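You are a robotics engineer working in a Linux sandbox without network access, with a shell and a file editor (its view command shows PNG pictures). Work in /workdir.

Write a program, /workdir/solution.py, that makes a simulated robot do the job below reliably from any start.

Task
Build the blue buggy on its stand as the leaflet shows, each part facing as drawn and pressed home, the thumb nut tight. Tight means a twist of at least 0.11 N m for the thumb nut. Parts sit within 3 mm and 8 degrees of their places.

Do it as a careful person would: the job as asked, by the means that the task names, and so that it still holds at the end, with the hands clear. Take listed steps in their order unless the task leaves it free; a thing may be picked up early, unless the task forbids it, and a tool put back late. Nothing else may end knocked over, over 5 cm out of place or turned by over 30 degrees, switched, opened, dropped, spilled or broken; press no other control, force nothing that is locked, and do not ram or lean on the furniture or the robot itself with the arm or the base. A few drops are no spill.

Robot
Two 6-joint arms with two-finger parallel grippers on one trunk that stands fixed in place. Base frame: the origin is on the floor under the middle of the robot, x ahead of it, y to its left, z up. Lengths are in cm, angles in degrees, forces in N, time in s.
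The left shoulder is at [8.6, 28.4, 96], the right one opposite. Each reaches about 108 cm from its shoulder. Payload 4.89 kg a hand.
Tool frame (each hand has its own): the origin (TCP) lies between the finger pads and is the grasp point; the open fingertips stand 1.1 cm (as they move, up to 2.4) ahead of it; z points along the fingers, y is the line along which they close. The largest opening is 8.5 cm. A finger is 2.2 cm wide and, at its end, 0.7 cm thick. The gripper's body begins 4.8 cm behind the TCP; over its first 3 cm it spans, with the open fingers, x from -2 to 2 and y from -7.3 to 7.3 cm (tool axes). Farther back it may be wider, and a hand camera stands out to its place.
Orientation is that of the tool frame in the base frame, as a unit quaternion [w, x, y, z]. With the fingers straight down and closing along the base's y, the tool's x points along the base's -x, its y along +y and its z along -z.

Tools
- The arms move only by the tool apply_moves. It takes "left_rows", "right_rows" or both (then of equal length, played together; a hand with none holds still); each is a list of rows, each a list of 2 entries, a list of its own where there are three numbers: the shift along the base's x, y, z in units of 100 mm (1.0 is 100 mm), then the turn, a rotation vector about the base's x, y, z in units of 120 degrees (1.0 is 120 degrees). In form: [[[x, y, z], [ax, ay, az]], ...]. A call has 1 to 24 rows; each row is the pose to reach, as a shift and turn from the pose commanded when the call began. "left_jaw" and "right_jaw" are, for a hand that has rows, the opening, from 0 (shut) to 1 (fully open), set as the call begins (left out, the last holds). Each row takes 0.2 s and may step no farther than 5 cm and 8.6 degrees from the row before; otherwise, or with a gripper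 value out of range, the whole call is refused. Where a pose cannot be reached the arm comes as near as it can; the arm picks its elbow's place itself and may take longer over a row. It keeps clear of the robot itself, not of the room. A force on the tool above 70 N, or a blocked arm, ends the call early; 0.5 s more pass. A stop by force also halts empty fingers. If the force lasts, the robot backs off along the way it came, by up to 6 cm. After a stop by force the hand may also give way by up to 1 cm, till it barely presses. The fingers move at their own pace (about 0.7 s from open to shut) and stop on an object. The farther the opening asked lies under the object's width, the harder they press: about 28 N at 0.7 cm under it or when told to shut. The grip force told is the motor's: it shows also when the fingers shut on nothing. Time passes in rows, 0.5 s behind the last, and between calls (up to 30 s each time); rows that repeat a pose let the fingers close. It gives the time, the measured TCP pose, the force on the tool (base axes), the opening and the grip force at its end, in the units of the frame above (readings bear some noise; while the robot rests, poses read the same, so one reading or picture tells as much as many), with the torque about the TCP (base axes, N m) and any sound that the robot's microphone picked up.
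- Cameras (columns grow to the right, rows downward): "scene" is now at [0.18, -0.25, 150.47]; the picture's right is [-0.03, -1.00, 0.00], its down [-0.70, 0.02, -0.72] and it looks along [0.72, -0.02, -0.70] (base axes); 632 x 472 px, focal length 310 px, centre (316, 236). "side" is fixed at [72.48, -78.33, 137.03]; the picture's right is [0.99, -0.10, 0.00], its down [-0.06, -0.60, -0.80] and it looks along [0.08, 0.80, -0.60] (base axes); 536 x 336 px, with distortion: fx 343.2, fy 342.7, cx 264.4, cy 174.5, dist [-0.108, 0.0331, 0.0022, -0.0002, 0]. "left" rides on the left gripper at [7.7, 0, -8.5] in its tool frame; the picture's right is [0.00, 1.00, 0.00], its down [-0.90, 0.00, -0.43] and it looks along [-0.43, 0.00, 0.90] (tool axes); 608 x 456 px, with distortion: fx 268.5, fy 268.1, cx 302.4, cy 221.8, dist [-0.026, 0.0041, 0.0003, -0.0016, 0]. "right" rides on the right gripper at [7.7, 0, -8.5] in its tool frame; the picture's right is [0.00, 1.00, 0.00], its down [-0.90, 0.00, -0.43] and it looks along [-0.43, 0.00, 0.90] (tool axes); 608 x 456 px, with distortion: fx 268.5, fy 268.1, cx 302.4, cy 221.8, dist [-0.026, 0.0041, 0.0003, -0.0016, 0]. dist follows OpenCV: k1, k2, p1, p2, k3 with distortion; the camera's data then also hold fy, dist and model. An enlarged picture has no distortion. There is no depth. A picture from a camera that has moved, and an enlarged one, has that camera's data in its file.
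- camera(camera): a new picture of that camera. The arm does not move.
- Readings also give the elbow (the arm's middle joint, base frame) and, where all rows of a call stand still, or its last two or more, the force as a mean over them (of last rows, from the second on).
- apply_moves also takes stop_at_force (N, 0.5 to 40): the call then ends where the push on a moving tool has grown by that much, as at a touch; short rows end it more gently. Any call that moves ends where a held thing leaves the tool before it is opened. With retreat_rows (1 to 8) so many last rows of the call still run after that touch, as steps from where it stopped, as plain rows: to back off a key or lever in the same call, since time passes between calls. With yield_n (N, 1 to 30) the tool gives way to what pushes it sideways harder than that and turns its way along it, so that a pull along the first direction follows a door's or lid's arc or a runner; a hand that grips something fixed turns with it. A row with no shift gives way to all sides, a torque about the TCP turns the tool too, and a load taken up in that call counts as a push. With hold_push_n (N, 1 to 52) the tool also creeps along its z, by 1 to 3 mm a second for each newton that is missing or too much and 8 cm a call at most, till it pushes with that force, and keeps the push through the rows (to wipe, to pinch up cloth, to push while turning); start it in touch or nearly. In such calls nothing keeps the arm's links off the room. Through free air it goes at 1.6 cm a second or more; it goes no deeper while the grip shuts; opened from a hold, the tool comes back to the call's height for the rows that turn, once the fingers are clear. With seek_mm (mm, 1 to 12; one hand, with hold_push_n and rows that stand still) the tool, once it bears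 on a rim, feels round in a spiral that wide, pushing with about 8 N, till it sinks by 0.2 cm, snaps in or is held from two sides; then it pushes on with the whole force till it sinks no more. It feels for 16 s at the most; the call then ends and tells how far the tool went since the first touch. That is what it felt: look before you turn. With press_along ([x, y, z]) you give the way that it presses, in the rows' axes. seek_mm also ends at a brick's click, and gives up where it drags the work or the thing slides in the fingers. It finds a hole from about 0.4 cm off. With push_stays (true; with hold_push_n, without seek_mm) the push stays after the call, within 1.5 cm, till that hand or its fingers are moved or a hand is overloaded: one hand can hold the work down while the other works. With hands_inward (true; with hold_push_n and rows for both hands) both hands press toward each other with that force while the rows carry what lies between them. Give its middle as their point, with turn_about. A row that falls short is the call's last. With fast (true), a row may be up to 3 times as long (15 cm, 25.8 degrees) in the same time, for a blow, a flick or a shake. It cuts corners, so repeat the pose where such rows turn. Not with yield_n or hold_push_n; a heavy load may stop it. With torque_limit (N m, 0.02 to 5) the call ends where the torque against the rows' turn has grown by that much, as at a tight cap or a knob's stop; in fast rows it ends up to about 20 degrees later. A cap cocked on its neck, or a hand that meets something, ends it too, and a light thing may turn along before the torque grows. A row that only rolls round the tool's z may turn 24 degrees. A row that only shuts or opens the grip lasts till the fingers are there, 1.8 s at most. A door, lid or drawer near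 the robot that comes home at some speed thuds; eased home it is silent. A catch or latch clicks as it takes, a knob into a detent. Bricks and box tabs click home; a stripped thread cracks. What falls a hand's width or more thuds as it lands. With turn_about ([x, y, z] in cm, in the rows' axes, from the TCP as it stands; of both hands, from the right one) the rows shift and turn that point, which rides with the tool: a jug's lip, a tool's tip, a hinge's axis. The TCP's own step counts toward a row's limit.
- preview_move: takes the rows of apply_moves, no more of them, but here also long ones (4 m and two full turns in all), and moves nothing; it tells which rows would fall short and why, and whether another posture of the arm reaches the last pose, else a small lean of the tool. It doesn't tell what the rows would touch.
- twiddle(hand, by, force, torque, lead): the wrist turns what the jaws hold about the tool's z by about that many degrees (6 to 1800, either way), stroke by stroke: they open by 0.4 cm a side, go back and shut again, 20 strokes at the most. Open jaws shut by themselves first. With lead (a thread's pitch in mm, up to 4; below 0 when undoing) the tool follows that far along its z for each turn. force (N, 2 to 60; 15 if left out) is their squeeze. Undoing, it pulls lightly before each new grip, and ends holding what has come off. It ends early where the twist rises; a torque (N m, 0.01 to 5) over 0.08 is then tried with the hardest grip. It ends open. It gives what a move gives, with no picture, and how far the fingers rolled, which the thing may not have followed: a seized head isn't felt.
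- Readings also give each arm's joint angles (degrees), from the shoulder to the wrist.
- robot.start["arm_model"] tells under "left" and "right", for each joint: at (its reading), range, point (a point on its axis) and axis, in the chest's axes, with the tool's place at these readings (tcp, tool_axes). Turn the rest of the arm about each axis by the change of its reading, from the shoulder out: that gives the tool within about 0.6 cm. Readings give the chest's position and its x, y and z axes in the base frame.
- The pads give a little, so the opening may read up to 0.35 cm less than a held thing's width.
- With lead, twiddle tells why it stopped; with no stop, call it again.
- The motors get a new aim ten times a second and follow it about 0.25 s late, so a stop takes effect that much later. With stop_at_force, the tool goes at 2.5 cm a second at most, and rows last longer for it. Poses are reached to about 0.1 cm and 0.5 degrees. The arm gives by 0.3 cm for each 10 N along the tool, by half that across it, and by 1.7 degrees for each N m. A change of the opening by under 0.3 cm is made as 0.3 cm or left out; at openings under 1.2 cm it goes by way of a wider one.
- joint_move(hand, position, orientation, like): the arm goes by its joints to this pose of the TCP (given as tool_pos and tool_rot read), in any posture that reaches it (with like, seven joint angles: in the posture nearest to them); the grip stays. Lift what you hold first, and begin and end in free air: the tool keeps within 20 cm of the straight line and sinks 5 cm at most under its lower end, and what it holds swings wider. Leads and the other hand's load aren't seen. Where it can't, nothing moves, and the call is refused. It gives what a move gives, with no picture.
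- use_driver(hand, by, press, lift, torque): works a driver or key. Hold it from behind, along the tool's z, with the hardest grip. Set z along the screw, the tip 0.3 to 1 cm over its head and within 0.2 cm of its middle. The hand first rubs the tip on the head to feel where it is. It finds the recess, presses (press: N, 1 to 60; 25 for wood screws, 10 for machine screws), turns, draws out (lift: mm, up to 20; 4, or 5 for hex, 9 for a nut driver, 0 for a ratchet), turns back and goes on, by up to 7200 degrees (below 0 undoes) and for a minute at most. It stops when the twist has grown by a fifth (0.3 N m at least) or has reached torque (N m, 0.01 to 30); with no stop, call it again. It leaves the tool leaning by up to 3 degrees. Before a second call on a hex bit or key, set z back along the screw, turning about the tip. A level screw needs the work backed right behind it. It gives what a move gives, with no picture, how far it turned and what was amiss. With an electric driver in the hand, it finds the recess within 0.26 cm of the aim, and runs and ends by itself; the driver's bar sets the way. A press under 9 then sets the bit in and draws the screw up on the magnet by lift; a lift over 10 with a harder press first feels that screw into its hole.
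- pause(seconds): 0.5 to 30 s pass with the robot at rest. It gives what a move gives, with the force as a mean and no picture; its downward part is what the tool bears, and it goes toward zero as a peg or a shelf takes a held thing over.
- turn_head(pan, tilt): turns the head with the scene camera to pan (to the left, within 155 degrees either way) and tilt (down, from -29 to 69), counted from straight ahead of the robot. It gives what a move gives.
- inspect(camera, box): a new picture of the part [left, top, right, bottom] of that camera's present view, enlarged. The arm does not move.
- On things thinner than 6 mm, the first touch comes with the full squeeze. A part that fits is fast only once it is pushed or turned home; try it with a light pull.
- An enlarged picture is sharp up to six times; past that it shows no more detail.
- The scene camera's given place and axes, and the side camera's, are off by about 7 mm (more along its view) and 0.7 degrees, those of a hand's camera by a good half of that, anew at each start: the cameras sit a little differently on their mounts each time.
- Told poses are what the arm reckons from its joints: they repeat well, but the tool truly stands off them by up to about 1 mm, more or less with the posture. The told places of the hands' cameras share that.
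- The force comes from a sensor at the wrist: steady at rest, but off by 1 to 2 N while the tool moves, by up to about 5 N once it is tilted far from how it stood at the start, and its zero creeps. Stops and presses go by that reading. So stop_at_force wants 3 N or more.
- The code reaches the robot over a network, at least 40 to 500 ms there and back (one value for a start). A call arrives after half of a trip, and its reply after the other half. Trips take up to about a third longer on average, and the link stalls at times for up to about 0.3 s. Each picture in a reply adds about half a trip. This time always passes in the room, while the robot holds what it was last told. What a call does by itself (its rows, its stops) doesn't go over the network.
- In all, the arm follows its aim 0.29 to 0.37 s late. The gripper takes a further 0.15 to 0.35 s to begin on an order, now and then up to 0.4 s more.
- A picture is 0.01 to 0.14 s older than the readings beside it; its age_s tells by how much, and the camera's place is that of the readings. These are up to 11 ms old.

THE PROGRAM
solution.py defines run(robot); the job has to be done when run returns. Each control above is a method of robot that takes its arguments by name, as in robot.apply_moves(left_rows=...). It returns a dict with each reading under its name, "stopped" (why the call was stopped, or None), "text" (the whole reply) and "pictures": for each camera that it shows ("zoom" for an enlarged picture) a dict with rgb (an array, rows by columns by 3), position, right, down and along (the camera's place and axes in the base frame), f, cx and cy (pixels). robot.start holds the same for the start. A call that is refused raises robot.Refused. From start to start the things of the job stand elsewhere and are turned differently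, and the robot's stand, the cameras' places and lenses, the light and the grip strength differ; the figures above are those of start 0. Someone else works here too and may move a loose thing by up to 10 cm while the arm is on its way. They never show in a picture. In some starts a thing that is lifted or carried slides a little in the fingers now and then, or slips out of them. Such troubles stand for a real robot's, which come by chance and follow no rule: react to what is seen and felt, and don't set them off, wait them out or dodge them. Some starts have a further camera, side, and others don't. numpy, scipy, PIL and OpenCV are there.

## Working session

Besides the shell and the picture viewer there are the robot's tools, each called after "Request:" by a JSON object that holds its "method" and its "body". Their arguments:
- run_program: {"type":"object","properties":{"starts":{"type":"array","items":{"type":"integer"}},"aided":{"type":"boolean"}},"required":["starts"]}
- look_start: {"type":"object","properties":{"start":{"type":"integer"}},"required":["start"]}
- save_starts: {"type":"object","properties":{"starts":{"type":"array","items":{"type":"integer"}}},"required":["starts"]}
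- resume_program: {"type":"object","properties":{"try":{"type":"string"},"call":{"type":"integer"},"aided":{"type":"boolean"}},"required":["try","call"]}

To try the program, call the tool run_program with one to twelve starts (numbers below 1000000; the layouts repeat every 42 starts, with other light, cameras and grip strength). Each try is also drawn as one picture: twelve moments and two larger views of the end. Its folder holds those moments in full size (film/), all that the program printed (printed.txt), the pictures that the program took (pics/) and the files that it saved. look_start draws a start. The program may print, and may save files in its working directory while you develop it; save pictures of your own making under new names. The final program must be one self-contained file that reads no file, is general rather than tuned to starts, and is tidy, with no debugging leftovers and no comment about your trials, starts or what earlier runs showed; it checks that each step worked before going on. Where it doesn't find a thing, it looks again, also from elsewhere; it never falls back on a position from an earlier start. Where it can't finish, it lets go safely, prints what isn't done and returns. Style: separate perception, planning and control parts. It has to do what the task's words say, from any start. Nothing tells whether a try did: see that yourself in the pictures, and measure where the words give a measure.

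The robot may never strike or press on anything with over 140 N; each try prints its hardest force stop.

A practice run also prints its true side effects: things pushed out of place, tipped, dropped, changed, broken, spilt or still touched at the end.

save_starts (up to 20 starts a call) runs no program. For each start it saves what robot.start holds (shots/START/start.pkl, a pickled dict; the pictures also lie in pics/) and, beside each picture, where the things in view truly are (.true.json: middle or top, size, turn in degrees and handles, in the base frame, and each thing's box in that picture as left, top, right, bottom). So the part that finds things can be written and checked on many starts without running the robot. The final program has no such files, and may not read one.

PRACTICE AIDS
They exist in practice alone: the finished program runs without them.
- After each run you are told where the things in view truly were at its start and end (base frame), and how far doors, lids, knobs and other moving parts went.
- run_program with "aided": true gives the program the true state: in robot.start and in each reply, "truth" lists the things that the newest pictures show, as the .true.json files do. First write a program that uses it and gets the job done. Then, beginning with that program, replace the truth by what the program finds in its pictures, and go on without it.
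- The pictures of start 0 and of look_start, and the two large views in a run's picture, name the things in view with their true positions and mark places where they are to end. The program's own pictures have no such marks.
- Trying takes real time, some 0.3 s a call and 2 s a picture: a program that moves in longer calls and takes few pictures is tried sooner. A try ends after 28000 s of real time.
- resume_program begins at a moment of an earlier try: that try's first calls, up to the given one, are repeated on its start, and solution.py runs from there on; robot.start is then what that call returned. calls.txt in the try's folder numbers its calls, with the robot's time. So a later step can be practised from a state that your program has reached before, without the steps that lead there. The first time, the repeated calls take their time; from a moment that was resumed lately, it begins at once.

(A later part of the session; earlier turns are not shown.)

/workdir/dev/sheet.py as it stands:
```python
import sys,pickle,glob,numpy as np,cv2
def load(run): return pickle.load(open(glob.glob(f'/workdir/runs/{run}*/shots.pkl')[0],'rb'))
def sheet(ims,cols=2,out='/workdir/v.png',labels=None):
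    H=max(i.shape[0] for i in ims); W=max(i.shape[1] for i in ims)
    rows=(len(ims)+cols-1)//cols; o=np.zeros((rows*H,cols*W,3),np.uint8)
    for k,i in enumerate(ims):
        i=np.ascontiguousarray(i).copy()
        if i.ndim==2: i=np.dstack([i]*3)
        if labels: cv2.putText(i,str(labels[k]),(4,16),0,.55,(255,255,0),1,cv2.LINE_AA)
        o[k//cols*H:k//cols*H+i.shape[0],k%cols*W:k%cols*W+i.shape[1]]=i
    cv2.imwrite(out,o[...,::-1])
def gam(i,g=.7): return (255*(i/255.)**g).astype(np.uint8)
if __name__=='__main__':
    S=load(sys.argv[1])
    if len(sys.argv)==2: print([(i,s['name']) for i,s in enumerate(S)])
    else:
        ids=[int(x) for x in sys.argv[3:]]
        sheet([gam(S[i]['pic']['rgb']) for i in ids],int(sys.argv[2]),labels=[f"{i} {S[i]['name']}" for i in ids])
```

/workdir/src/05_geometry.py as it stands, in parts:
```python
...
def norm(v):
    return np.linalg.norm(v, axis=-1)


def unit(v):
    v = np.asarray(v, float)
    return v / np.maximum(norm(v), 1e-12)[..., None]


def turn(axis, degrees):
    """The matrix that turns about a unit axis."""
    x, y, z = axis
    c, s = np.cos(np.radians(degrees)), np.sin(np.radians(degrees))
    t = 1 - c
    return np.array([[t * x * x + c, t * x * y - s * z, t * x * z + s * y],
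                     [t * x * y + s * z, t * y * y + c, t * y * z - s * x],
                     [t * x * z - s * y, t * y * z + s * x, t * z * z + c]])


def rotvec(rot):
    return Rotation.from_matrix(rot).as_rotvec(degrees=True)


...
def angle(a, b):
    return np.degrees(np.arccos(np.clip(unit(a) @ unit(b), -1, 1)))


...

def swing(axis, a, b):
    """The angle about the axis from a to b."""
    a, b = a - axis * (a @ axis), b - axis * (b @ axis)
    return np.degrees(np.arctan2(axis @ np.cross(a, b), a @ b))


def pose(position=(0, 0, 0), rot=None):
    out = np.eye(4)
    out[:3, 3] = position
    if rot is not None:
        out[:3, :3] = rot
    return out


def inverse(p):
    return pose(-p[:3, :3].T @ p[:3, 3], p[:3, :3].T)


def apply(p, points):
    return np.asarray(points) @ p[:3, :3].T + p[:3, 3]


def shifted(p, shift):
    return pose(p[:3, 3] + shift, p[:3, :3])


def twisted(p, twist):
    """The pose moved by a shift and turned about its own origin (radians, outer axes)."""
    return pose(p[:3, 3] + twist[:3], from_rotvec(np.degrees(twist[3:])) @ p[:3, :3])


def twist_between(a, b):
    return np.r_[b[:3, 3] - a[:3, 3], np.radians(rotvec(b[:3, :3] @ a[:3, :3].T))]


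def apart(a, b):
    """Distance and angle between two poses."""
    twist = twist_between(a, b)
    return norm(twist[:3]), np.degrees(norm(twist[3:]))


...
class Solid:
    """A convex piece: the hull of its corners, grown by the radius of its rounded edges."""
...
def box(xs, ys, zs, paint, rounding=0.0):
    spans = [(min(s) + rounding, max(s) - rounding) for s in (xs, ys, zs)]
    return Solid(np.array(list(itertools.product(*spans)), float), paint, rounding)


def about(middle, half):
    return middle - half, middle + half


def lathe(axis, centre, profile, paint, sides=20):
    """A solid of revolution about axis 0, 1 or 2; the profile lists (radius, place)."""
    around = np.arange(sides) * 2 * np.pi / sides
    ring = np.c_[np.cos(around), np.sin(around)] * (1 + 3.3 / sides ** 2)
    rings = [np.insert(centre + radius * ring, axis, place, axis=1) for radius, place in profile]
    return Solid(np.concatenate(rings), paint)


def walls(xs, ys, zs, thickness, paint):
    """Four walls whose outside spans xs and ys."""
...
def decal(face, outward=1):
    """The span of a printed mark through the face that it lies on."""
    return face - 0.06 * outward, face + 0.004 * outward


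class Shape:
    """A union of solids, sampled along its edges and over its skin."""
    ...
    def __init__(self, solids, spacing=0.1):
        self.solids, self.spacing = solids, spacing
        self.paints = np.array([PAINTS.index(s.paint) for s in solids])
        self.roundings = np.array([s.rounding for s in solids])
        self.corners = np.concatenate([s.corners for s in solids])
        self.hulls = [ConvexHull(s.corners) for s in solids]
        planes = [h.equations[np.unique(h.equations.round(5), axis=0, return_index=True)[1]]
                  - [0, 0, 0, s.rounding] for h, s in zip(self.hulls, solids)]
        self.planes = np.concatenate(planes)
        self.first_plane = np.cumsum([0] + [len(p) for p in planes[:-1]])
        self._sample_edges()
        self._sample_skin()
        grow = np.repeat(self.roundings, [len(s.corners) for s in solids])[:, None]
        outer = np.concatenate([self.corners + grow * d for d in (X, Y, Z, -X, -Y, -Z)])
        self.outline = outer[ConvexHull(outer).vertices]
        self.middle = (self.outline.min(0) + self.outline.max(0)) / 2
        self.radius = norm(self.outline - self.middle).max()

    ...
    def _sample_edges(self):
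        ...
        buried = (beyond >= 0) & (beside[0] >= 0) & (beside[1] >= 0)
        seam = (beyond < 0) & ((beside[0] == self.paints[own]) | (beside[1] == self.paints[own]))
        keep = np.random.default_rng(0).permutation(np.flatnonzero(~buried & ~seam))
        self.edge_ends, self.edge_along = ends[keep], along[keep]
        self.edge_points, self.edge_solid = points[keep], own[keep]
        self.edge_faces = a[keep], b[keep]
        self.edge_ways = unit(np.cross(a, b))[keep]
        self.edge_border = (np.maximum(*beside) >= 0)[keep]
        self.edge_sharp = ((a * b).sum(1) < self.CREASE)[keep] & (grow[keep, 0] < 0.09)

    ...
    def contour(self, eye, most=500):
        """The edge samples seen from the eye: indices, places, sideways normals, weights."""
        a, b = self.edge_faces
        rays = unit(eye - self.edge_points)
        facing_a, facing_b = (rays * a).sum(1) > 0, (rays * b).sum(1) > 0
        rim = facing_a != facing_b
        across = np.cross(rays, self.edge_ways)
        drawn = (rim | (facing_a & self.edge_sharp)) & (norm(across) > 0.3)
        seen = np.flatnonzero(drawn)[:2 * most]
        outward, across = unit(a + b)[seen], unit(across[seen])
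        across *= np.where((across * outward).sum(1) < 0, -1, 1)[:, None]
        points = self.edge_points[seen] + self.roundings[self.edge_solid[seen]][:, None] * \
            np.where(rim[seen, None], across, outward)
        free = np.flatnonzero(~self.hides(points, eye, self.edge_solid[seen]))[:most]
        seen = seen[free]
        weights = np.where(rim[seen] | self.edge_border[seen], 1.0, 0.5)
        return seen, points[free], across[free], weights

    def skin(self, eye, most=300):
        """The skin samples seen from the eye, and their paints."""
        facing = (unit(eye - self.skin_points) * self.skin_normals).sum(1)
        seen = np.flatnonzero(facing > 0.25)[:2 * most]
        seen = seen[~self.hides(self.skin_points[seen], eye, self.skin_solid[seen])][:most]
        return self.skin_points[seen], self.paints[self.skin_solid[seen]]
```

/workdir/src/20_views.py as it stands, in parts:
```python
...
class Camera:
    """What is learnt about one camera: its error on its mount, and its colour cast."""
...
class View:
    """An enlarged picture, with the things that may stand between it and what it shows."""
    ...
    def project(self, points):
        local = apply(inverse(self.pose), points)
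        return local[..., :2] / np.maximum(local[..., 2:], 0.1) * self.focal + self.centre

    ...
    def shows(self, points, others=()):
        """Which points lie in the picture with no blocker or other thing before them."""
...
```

View /workdir/v.png

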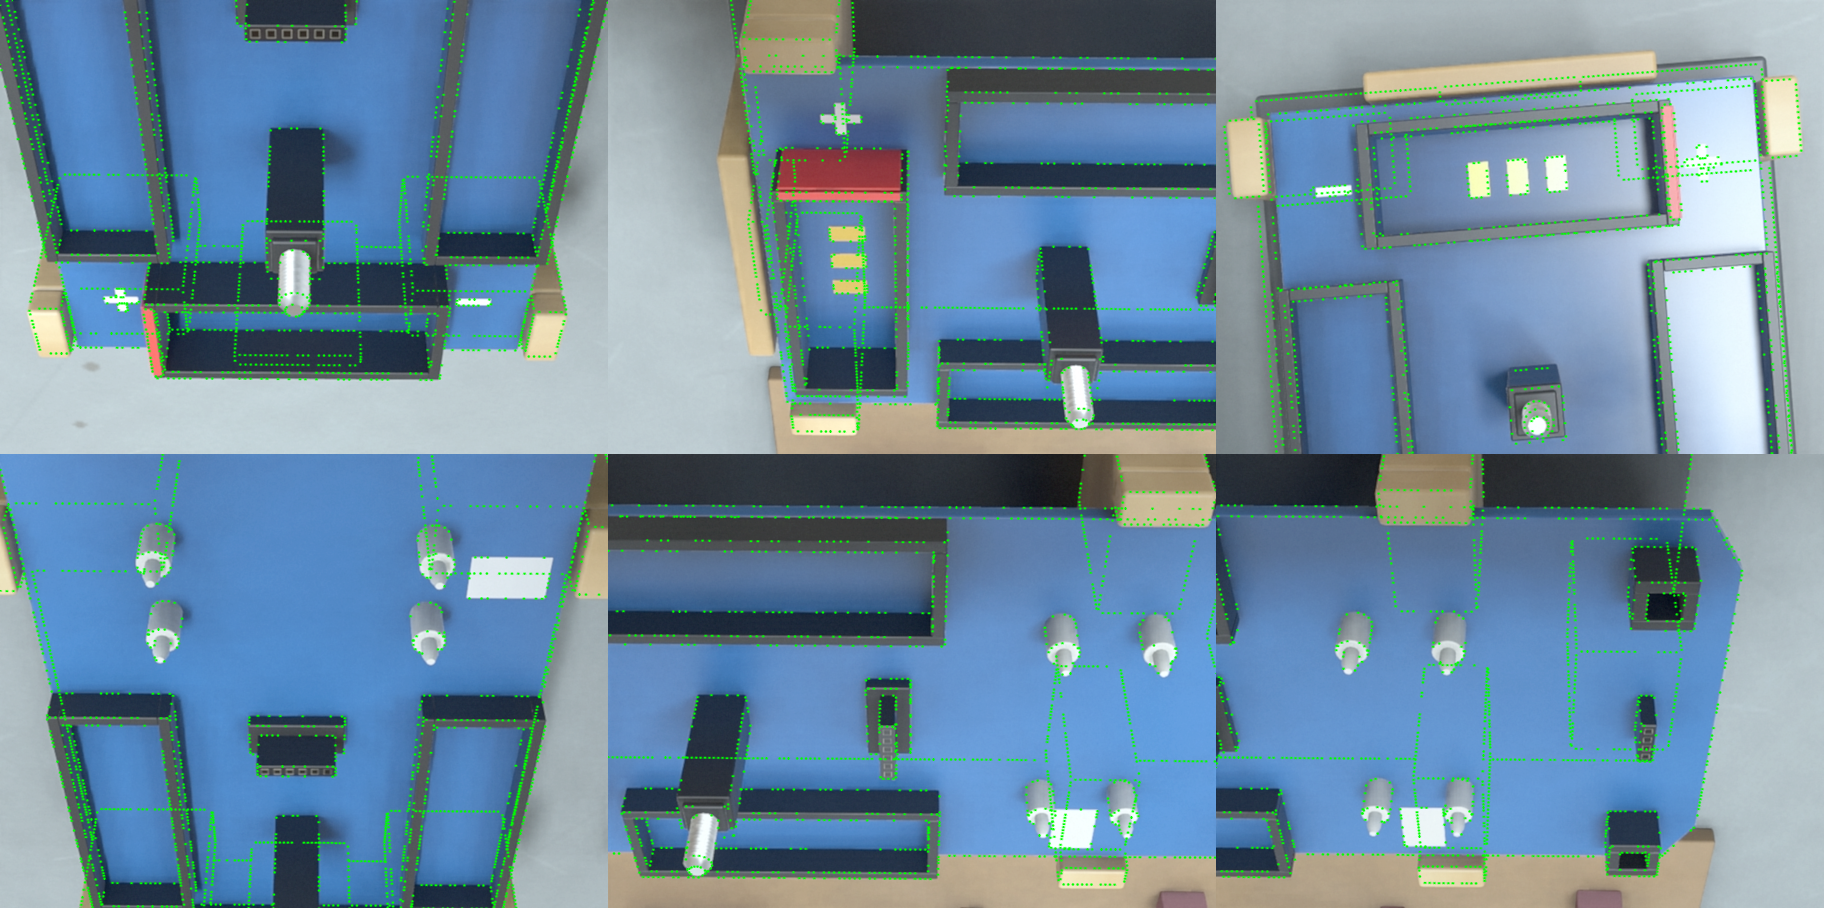

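```bash
cd /workdir && cp -r src dev/src_old && python3 - <<'EOF'
s=open('src/05_geometry.py').read()
a=s.index('def turn('); b=s.index('def rotvec')
s=s[:a]+'''def turn(axis, degrees):
    """The matrix that turns about a unit axis; a stack of them for an array of angles."""
    x, y, z = axis
    cross = np.array([[0, -z, y], [z, 0, -x], [-y, x, 0]])
    radians = np.radians(degrees)[..., None, None]
    return np.eye(3) + np.sin(radians) * cross + (1 - np.cos(radians)) * (cross @ cross)


'''+s[b:]
s=s.replace("""    return np.degrees(np.arccos(np.clip(unit(a) @ unit(b), -1, 1)))""","""    return np.degrees(np.arccos(np.clip(dot(unit(a), unit(b)), -1, 1)))""")
s=s.replace('''def unit(v):''','''def dot(a, b):
    return (a * b).sum(-1)


def unit(v):''')
a=s.index('def swing('); b=s.index('def twisted')
s=s[:a]+'''def swing(axis, a, b):
    """The angle about the axis from a to b."""
    return np.degrees(np.arctan2(np.cross(a, b) @ axis, dot(a, b) - (a @ axis) * (b @ axis)))


def rotate(rot, vector):
    return (rot @ np.asarray(vector)[..., None])[..., 0]


def pose(position=(0, 0, 0), rot=np.eye(3)):
    out = np.zeros(np.broadcast_shapes(np.shape(position)[:-1], np.shape(rot)[:-2]) + (4, 4))
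    out[..., :3, :3], out[..., :3, 3], out[..., 3, 3] = rot, position, 1
    return out


def inverse(p):
    back = np.swapaxes(p[..., :3, :3], -1, -2)
    return pose(-rotate(back, p[..., :3, 3]), back)


def apply(p, points):
    """The points carried by a pose; for a stack of poses, one set of points for each."""
    origin = p[:3, 3] if p.ndim == 2 else p[:, None, :3, 3]
    return np.asarray(points) @ np.swapaxes(p[..., :3, :3], -1, -2) + origin


def shifted(p, shift):
    return pose(p[..., :3, 3] + shift, p[..., :3, :3])


def squared(axes):
    """The rotation nearest to three roughly square axes."""
    u, _, v = np.linalg.svd(np.transpose(axes))
    return u @ v


def grid(*ticks):
    return np.stack(np.meshgrid(*ticks, indexing='ij'), -1).reshape(-1, len(ticks))


'''+s[b:]
s=s.replace("(a * b).sum(1) < self.CREASE","dot(a, b) < self.CREASE").replace("(rays * a).sum(1) > 0, (rays * b).sum(1) > 0","dot(rays, a) > 0, dot(rays, b) > 0").replace("(across * outward).sum(1) < 0","dot(across, outward) < 0").replace("(unit(eye - self.skin_points) * self.skin_normals).sum(1)","dot(unit(eye - self.skin_points), self.skin_normals)")
s=s.replace("""    return Solid(np.array(list(itertools.product(*spans)), float), paint, rounding)""","""    return Solid(grid(*spans).astype(float), paint, rounding)""")
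s=s.replace("""def lathe(axis""","""def disc(axis, centre, radius, span, paint, sides=20):
    return lathe(axis, centre, [(radius, place) for place in span], paint, sides)


def lathe(axis""")
s=s.replace("""        self.planes = np.concatenate(planes)
""","""        self.solid_planes, self.planes = planes, np.concatenate(planes)
""")
open('src/05_geometry.py','w').write(s)
EOF
cat > src/10_kit.py <<'EOF'

# ======================================================================================
# The kit: what its parts look like, how they can be held, and where they belong
# ======================================================================================
# Each part is drawn as it sits on the buggy: x to the rear, y to the robot's left, z up.

# Hue, chroma and log brightness against the bare table, and the spread of each.
PAINT_COLOURS = {
    'table': (0, 0.0, -0.08, 0.012, 0.012, 0.2),
    'card': (53, 0.153, -0.32, 0.017, 0.011, 0.3),
    'pink': (20, 0.135, -0.3, 0.025, 0.018, 0.45),
    'black': (0, 0.0, -1.2, 0.04, 0.03, 0.35),
    'white': (48, 0.02, 0.36, 0.02, 0.013, 0.18),
    'silver': (60, 0.03, -0.3, 0.3, 0.3, 3.0),
    'red': (30, 0.47, -0.6, 0.11, 0.025, 0.38),
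    'orange': (49, 0.35, -0.45, 0.045, 0.018, 0.45),
    'yellow': (70, 0.34, -0.35, 0.05, 0.025, 0.45),
    'gold': (62, 0.27, -0.6, 0.09, 0.03, 0.4),
    'green': (166, 0.19, -0.65, 0.08, 0.028, 0.3),
    'teal': (-149, 0.2, -0.45, 0.06, 0.018, 0.33),
    'blue': (-114, 0.25, -0.4, 0.06, 0.025, 0.3),
}
PAINTS = list(PAINT_COLOURS)
SIDES = {'right': -1, 'left': 1}
BOTH = (-1, 1)
STAND_HEIGHT = 4.7
CARD_THICKNESS = 0.6


def pin_row(x, count, zs):
    return [box(about(x, 0.032), about(0.254 * (k - (count - 1) / 2), 0.032), zs, 'gold')
            for k in range(count)]


def pole_marks(x, y, arm, stroke, face):
    """A minus at y and a plus opposite it."""
    return [solid for s in BOTH for solid in (
        box(about(x, stroke), about(s * y, arm), decal(face), 'white'),
        box((x + s * stroke, x + s * arm), about(-y, stroke), decal(face), 'white'))]


def chassis_solids():
    plate = [(x, s * y, z) for x, y in ((-10, 3.8), (-9.3, 5), (10, 5)) for s in BOTH
             for z in (0, -0.3)]
    solids = [Solid(np.array(plate, float), 'blue')]
    for s in BOTH:
        solids += walls((-0.585, 6.385), (s * 2.525, s * 4.978), (0, 0.68), 0.23, 'black')
        solids += walls(about(-8.5, 0.565), about(s * 3.8, 0.565), (0, 1), 0.24, 'black')
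        for centre in ((-4.6, s * 2.45), (-2.8, s * 2.45)):
            solids += [disc(2, centre, 0.3, (0, 0.8), 'white', 16),
                       lathe(2, centre, [(0.145, 0.8), (0.145, 1.13), (0.07, 1.3)], 'white', 16)]
    return solids + walls(about(8.3, 1.223), about(0, 3.078), (0, 1.18), 0.23, 'black') + [
        box(about(8.3, 1.11), (-3.1, -2.88), (0, 1.21), 'red'),
        box(about(-8.5, 0.155), about(0, 0.54), (0, 0.85), 'black'),
        box(about(0.5, 0.155), about(0, 0.795), (0.3, 1.14), 'black'),
        box(about(0.5, 0.45), about(0, 0.99), (0, 0.3), 'black'),
        box(about(3.9, 0.49), about(0, 0.49), (0, 2.88), 'black'),
        lathe(2, (3.9, 0), [(0.25, 2.88), (0.25, 3.84), (0.15, 4)], 'silver', 16),
        box((-4.19, -3.21), (3.17, 4.64), decal(0), 'white'),
        *[box(about(8.3, 0.35), about(y, 0.2), decal(0), 'gold') for y in (-0.8, 0, 0.8)],
        *pole_marks(8.3, 3.8, 0.37, 0.1, 0)]


def stand_solids():
    solids = [box((-9.5, 10.9), about(0, 6.2), (-STAND_HEIGHT, -4), 'black'),
              box((-9.2, -7.4), about(0, 1.5), (-4, -0.3), 'card'),
              box((10.06, 10.7), about(0, 3), (-4, 0.3), 'card')]
    for x, s in itertools.product((-4.3, 9.1), BOTH):
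        solids += [box(about(x, 0.8), (s * 3, s * 5.8), (-4, -0.3), 'card'),
                   box(about(x, 0.8), (s * 5.07, s * 5.8), (-0.3, 0.3), 'card')]
    return solids


def card_solids(side):
    def block(x, y, half_x, half_y, top):
        return box(about(x, half_x), about(y, half_y), (CARD_THICKNESS, top), 'pink')

    solids = [box((-11.5, 11.5), (-10, 10), (0, CARD_THICKNESS), 'card'),
              block(-8.2, -side * 6.8, 0.69, 0.69, 1.7),
              *walls((3.35, 10.45), (side * 3.98, side * 6.52), (CARD_THICKNESS, 1.05), 0.25, 'pink'),
              *walls((4.6, 9.4), (-side * 2.98, -side * 6.02), (CARD_THICKNESS, 1.15), 0.35, 'pink')]
    if side < 0:
        return solids + [block(-0.8, -5.2, 2.15, 2.28, 1.7), block(-8.2, -6.4, 0.5, 1.1, 1.7)]
    return solids + [block(-0.8, 5, 1.6, 2.27, 1.7), block(-1.3, -4.5, 0.4, 1.9, 2.2),
                     block(-0.6, -4.5, 0.3, 0.88, 1.7), block(-8.2, 0.5, 1.48, 0.48, 1.38),
                     block(-8.2, 6.5, 1.48, 0.48, 1.38)]


def motor_solids():
    """The right motor, about its shaft; turned over, it is the left one."""
    return [box((-2.61, 1.09), about(0, 0.95), about(0, 1.1), 'yellow', 0.14),
            box((-4.81, -2.61), about(0, 0.745), about(0, 1.015), 'silver', 0.5),
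            box((-5.03, -2.61), about(0, 0.82), about(0, 0.29), 'white', 0.05),
            box((-5.31, -4.82), about(0, 0.753), about(0, 1.005), 'black', 0.2),
            lathe(1, (0, 0), [(0.268, -0.95), (0.268, -2.12), (0.158, -2.257)], 'white', 16)]


def clamp_solids():
    return [solid for s in BOTH for solid in (
        box(about(0, 1), (s * 0.545, s * 4.7), about(0, 0.395), 'white'),
        box((s * 0.545, s), about(0, 0.545), about(0, 0.395), 'white'))]


def nut_solids():
    return [disc(2, (0, 0), 1.18, (-0.5, 0.5), 'red', 24), disc(2, (0, 0), 0.69, (-1, -0.5), 'red'),
            disc(2, (0, 0), 0.27, decal(0.5), 'black', 16),
            disc(2, (0, 0), 0.27, decal(-1, -1), 'black', 16)]


def wheel_solids():
    """The right wheel, with its spokes toward -y."""
    lip = [(2.08, 0.66), (2.793, 0.66), (2.793, 0.78), (2.58, 1.08), (2.08, 1.08)]
    lip = lathe(1, (0, 0), lip, 'black', 32).corners.reshape(5, 32, 3)
    return [lathe(1, (0, 0), [(2.58, -1.08), (2.795, -0.78), (2.795, 0.68)], 'black', 32),
            disc(1, (0, 0), 2.125, decal(-1.08, -1), 'yellow', 32),
            disc(1, (0, 0), 1.85, decal(-1.085, -1), 'gold', 32),
            disc(1, (0, 0), 2.13, (0.58, 0.945), 'yellow', 32),
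            disc(1, (0, 0), 0.595, (0.945, 1.095), 'yellow', 16),
            disc(1, (0, 0), 0.27, decal(1.095), 'gold', 12),
            *[Solid(lip[:, [k - 1, k]].reshape(-1, 3), 'black') for k in range(32)]]


def controller_solids():
    return [box(about(0, 2.105), about(0, 2.805), (-0.16, 0), 'green'),
            box(about(-1.905, 0.14), about(0, 1.58), (0, 0.9), 'black'),
            box(about(1.905, 0.14), about(0, 2.08), (0, 0.9), 'black'),
            box(about(0, 0.485), (1.63, 3), (0, 0.67), 'silver'),
            box(about(0, 0.31), (-1.68, 0.875), (0, 0.58), 'black'),
            disc(2, (1.06, 1), 0.22, (0, 0.54), 'black', 12),
            *[disc(2, centre, 0.16, decal(0), 'black', 12)
              for centre in grid((-0.9, 0.9), (-2.45, 2.45))]]


def shield_solids():
    solids = [box(about(0, 2.1), about(0, 2.6), (-0.16, 0), 'red'),
              box(about(0, 1.095), (-0.42, 1.62), (0, 1.085), 'black'),
              box(about(0, 1.25), (-2.37, -1.73), (0, 0.69), 'blue'),
              box(about(0, 1.25), (-2.37, -1.84), (0.69, 0.98), 'blue'),
              *[disc(2, (x, -1.07), 0.22, (0, 0.705), 'black', 12) for x in BOTH]]
    for x, pins in ((-1.905, 12), (1.905, 16)):
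        solids += [box(about(x, 0.125), about(0, 0.127 * pins), (-0.41, -0.16), 'black'),
                   box(about(x, 0.032), about(0, 0.127 * pins - 0.095), (-1.01, -0.41), 'gold')]
    return solids


def battery_solids():
    return [box(about(0, 0.952), about(0, 2.785), about(0, 1.39), 'orange', 0.2),
            box(about(0, 0.96), (-2.81, -2.5), (0.13, 1.41), 'red', 0.12),
            *[box(decal(s * 0.952, s), about(0, 2.205), about(0, 0.805), 'white') for s in BOTH],
            *[box(about(0, 0.35), about(y, 0.2), decal(-1.39, -1), 'gold') for y in (-0.8, 0, 0.8)],
            *pole_marks(0, 2, 0.29, 0.085, 1.39)]


def receiver_solids():
    return [box(about(0, 0.69), about(0, 1.29), about(0, 0.745), 'black', 0.08),
            box(about(0, 0.12), about(0, 0.765), (-1, -0.745), 'black'),
            box(about(0, 0.555), (-1.1, 0.665), decal(0.745), 'white'),
            box(about(0, 0.555), (0.665, 1.1), decal(0.745), 'orange'),
            *pin_row(0, 6, (-1.6, -1))]


def sensor_solids():
    solids = [box(about(0, 0.08), about(0, 2.25), about(0, 1.045), 'teal'),
              box((0.08, 0.275), about(0, 1.7), about(0, 0.695), 'black'),
              box(about(0, 0.125), about(0, 0.505), (-1.3, -1.045), 'black'),
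              *pin_row(0, 4, (-1.9, -1.3))]
    for centre in ((-1.3, 0), (1.3, 0)):
        solids += [disc(0, centre, 0.795, (-1.19, -0.08), 'silver'),
                   disc(0, centre, 0.645, decal(-1.19, -1), 'black')]
    return solids


def lamp_solids():
    return [lathe(0, (0, 0), [(0.795, -0.7), (0.8, 0.3), (0.6, 0.9)], 'white'),
            lathe(0, (0, 0), [(0.67, -0.7), (0.5, -0.83)], 'yellow'),
            box(about(0.095, 0.545), about(0, 0.54), (-1.25, -0.76), 'white', 0.03),
            box(about(0.095, 0.293), about(0, 0.293), (-2.05, -1.25), 'white')]


@dataclass
class Pinch:
    """Two faces for the pads: those of a block that lie across one of its axes."""
    axis: int
    spans: tuple
    cost: float = 0.0


@dataclass(eq=False)
class Kind:
    """A sort of part.

    It is told from afar by its key paint. It lies still with one of its rests turned upward.
    It may turn about its axle, or by one of its turns, and look and fit the same.
    A finger presses it home at its press points.
    """
    shape: Shape
    key_paint: str
    pinches: list
    rests: list
    press_points: list
    axle: np.ndarray = None
    turns: tuple = (np.eye(3),)

    def twins(self, where, step=30):
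        """The poses that are as good as this one; about an axle, the first has its x level."""
        if self.axle is None:
            return where @ pose(rot=np.array(self.turns))
        level = np.cross(self.axle, where[2, :3])
        first = swing(self.axle, X, level if norm(level) > 0.1 else where[1, :3])
        return where @ pose(rot=turn(self.axle, first + np.arange(0, 360, step)))

    def nearest_twin(self, where, goal):
        """The twin of a pose that is least turned from the goal."""
        return max(self.twins(where, 1), key=lambda twin: np.sum(twin[:3, :3] * goal[:3, :3]))


MOTOR = Kind(
    Shape(motor_solids()), 'yellow',
    [Pinch(1, ((-2.5, -0.6), about(0, 0.95), about(0, 0.95))),
     Pinch(2, ((-2.5, -0.3), about(0, 0.8), about(0, 1.1)), 1),
     Pinch(0, ((-5.31, 1.09), about(0, 0.55), about(0, 0.8)), 3)],
    [Z, -Z, -Y], [(-1.7, 0, 0)])
CLAMP = Kind(
    Shape(clamp_solids()), 'white',
    [Pinch(0, (about(0, 1), about(0, 1.1), about(0, 0.35))),
     Pinch(2, (about(0, 0.95), (1, 3.2), about(0, 0.395)), 3)],
    [Z], [(0, -2.6, 0), (0, 2.6, 0)], turns=(np.eye(3), turn(X, 180), turn(Y, 180), turn(Z, 180)))
NUT = Kind(
    Shape(nut_solids()), 'red',
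    [Pinch(0, (about(0, 1.19), (0, 0), about(0, 0.45)))],
    [Z, -Z, Y], [], axle=Z)
WHEEL = Kind(
    Shape(wheel_solids(), 0.13), 'yellow',
    [Pinch(0, (about(0, 2.8), about(0, 0.75), (0, 0))),
     Pinch(1, (about(0, 1), about(0, 1.08), (1.2, 2.4)), 4)],
    [-Y, Y], [(0, 0, 0)], axle=Y)
CONTROLLER = Kind(
    Shape(controller_solids()), 'green',
    [Pinch(0, (about(0, 2.105), about(0, 1.1), (-0.16, 0))),
     Pinch(1, (about(0, 0.48), (-2.805, 3), (-0.16, 0.1)), 3)],
    [Z], [(0, -0.9, 0), (0, 2.2, 0)])
SHIELD = Kind(
    Shape(shield_solids()), 'red',
    [Pinch(0, (about(0, 2.1), about(0, 1.1), (-0.16, 0)), 1),
     Pinch(1, (about(0, 1.1), about(0, 2.6), (-0.16, 0)), 1),
     Pinch(0, (about(0, 1.095), (-0.4, 1.6), (0.15, 1.05)), 1),
     Pinch(1, (about(0, 1), (-2.37, 1.62), (0.15, 0.95)))],
    [Z], [(0, 0.3, 0)])
BATTERY = Kind(
    Shape(battery_solids()), 'orange',
    [Pinch(0, (about(0, 0.952), about(0, 1.1), about(0, 1.2))),
     Pinch(1, (about(0, 0.75), about(0, 2.8), about(0, 1.2)), 0.5),
     Pinch(2, (about(0, 0.75), about(0, 1.1), about(0, 1.39)))],
    [Z, X, -X, -Z], [(0, 0, 0)])
RECEIVER = Kind(
    Shape(receiver_solids(), 0.08), 'black',
    [Pinch(0, (about(0, 0.69), about(0, 1.2), about(0, 0.67))),
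     Pinch(1, (about(0, 0.6), about(0, 1.29), about(0, 0.67))),
     Pinch(2, ((0, 0), about(0, 0.63), (-1.6, 0.745)), 4)],
    [X, -X, Y, -Y, -Z], [(0, 0, 0)])
SENSOR = Kind(
    Shape(sensor_solids(), 0.08), 'teal',
    [Pinch(1, (about(0, 0.08), about(0, 2.25), about(0, 1))),
     Pinch(0, ((-1.19, 0.275), about(0, 1), about(0, 0.6)), 0.5),
     Pinch(2, ((0, 0), about(0, 0.38), (-1.9, 1.045)), 6)],
    [X, -X], [(0, 0, 0)])
LAMP = Kind(
    Shape(lamp_solids(), 0.08), 'white',
    [Pinch(0, ((-0.83, 0.9), about(0, 0.4), about(0, 0.4))),
     Pinch(1, ((-0.65, 0.3), about(0, 0.8), (0, 0)), 1),
     Pinch(2, ((-0.2, 0.3), (0, 0), (-2.05, 0.8)), 3)],
    [unit((0, 1, 0.2)), unit((0, -1, 0.2)), -X, X], [(0.1, 0, 0)])

CHASSIS = Shape(chassis_solids(), 0.12)
STAND = Shape(stand_solids(), 0.4)
CARDS = {side: Shape(card_solids(sign), 0.3) for side, sign in SIDES.items()}


@dataclass(eq=False)
class Slot:
    """A place on the chassis, and the part for it.

    The part goes in along the way, for the depth, under the push (N). It comes with the card
    on one side, in a holder at a known pose on that card, or loose.
    """
    name: str
    kind: Kind
    place: np.ndarray
    depth: float
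    push: float
    side: str
    holder: np.ndarray = None
    way: np.ndarray = field(default_factory=lambda: -Z)


OVER = turn(X, 180)
SLOTS = [
    Slot('right motor', MOTOR, pose((5.01, -3.75, 1.1)), 0.68, 12, 'right', pose((9, -5.25, 1.7))),
    Slot('left motor', MOTOR, pose((5.01, 3.75, 1.1), OVER), 0.68, 12, 'left',
         pose((9, 5.25, 1.7), OVER)),
    Slot('motor clamp', CLAMP, pose((3.9, 0, 2.6)), 1.8, 8, 'left', pose((-8.2, 3.5, 1.8))),
    Slot('thumb nut', NUT, pose((3.9, 0, 4)), 1.0, 6, 'right'),
    Slot('right wheel', WHEEL, pose((5.01, -6.2, 1.1)), 0.95, 25, 'right', pose((7, 4.5, 3.4)), Y),
    Slot('left wheel', WHEEL, pose((5.01, 6.2, 1.1), OVER), 0.95, 25, 'left',
         pose((7, -4.5, 3.4), OVER), -Y),
    Slot('controller', CONTROLLER, pose((-3.7, 0, 0.96)), 0.5, 20, 'left', pose((-0.8, 5, 1.86))),
    Slot('driver shield', SHIELD, pose((-3.7, 0, 2.25)), 0.6, 25, 'right'),
    Slot('battery pack', BATTERY, pose((8.3, 0, 1.4)), 1.2, 20, 'right'),
    Slot('receiver', RECEIVER, pose((0.5, 0, 2.14)), 0.6, 15, 'right'),
    Slot('distance sensor', SENSOR, pose((-8.5, 0, 2.15)), 0.6, 15, 'left'),
    Slot('right lamp', LAMP, pose((-8.595, -3.8, 2.25)), 0.8, 15, 'right'),
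    Slot('left lamp', LAMP, pose((-8.595, 3.8, 2.25)), 0.8, 15, 'left'),
]


# The gripper, in the tool frame.
FULL_OPENING = 8.5
PAD_HALF_WIDTH, PAD_LENGTH = 1.1, 3.75
DOWN = np.diag([-1.0, 1.0, -1.0])


def fingertip(gap):
    """How far the fingertips stand ahead of the tool's centre at this opening."""
    return np.sqrt(5.75 ** 2 - (gap / 2 - 0.55) ** 2) - 3.3


def finger_solids(gap, sweep=0.0):
    """The pads and their backings, with the room that they sweep in opening a little."""
    tip, inner, outer = fingertip(gap), gap / 2, gap / 2 + sweep
    outline = [(0.8, tip), (1.02, tip - 0.08), (1.1, tip - 0.3), (1.1, tip - PAD_LENGTH)]
    return [solid for s in BOTH for solid in (
        Solid(np.array([(t * x, s * y, z) for x, z in outline for t in BOTH
                        for y in (inner, outer + 0.75)]), 'black'),
        box(about(0, 0.8), (s * (inner + 0.7), s * (outer + 1.35)), (tip - PAD_LENGTH, tip - 0.5),
            'black'))]


def hand_solids(gap):
    """The linkage, the body with its fittings, and the camera."""
    tip, half = fingertip(gap), gap / 2
    linkage = [(half + 0.1, tip - 3.8), (half + 1.5, tip - 3.6), (half + 3.3, tip - 4.4),
               (6.4 + 0.25 * half, -6.8 - 0.5 * half), (4, -10), (0.6, -7)]
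    return [Solid(np.array([(x, s * y, z) for y, z in linkage for x in (-1.95, 1.95)]), 'black')
            for s in BOTH] + [
        box(about(0, 1.95), about(0, 4.2), (-10.5, -4.8), 'black'),
        disc(2, (0, 0), 4, (-21, -10.2), 'black', 12),
        box((-5.4, -3), about(0, 1.6), (-12.3, -8.8), 'black'),
        box((-4.7, -3), about(0, 0.7), (-18.5, -17.1), 'black'),
        box((3.5, 9.7), about(0, 1.55), (-12.4, -8.7), 'black')]
EOF
cat > dev/env.py <<'EOF'
import sys,os,glob,json,time,pickle; sys.path.insert(0,'/workdir/dev')
from sheet import *
for _f in sorted(glob.glob('/workdir/src/*.py')): exec(compile(open(_f).read(),_f,'exec'))
np.set_printoptions(precision=2,suppress=True,linewidth=200)
def overlay(v,items,col=(0,255,0),im=None):
    if im is None: im=gam(v.rgb.astype(np.uint8)).copy()
    for i,(sh,T) in enumerate(items):
        _,pts,_,w=sh.contour(apply(inverse(T),v.eye),1500); pts=apply(T,pts)
        if len(pts)==0: continue
        for (a,b) in v.project(pts[v.shows(pts,items[:i]+items[i+1:])]): cv2.circle(im,(int(a*16+8),int(b*16+8)),8,col,-1,cv2.LINE_AA,4)
    return im
EOF
cat > dev/e1.py <<'EOF'
import time; t0=time.time()
exec(open('/workdir/dev/env.py').read()); print(time.time()-t0)
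S=load('007'); ims=[]
for k in(21,23,25,22,24,26,7,13,17):
    s=S[k]; v=View(s['pic'],Camera()); o=s.get('other',s['tool']); g=8.5*float(s['name'].replace('grip','').replace('f','').split('_')[0])
    ims.append(overlay(v,[(Shape(finger_solids(g)+hand_solids(g)[:-1 if k<20 else None],.2),pose(o[0],o[1]))]))
sheet(ims,3)
EOF
python3 dev/e1.py
```

```text
1.9326403141021729
```

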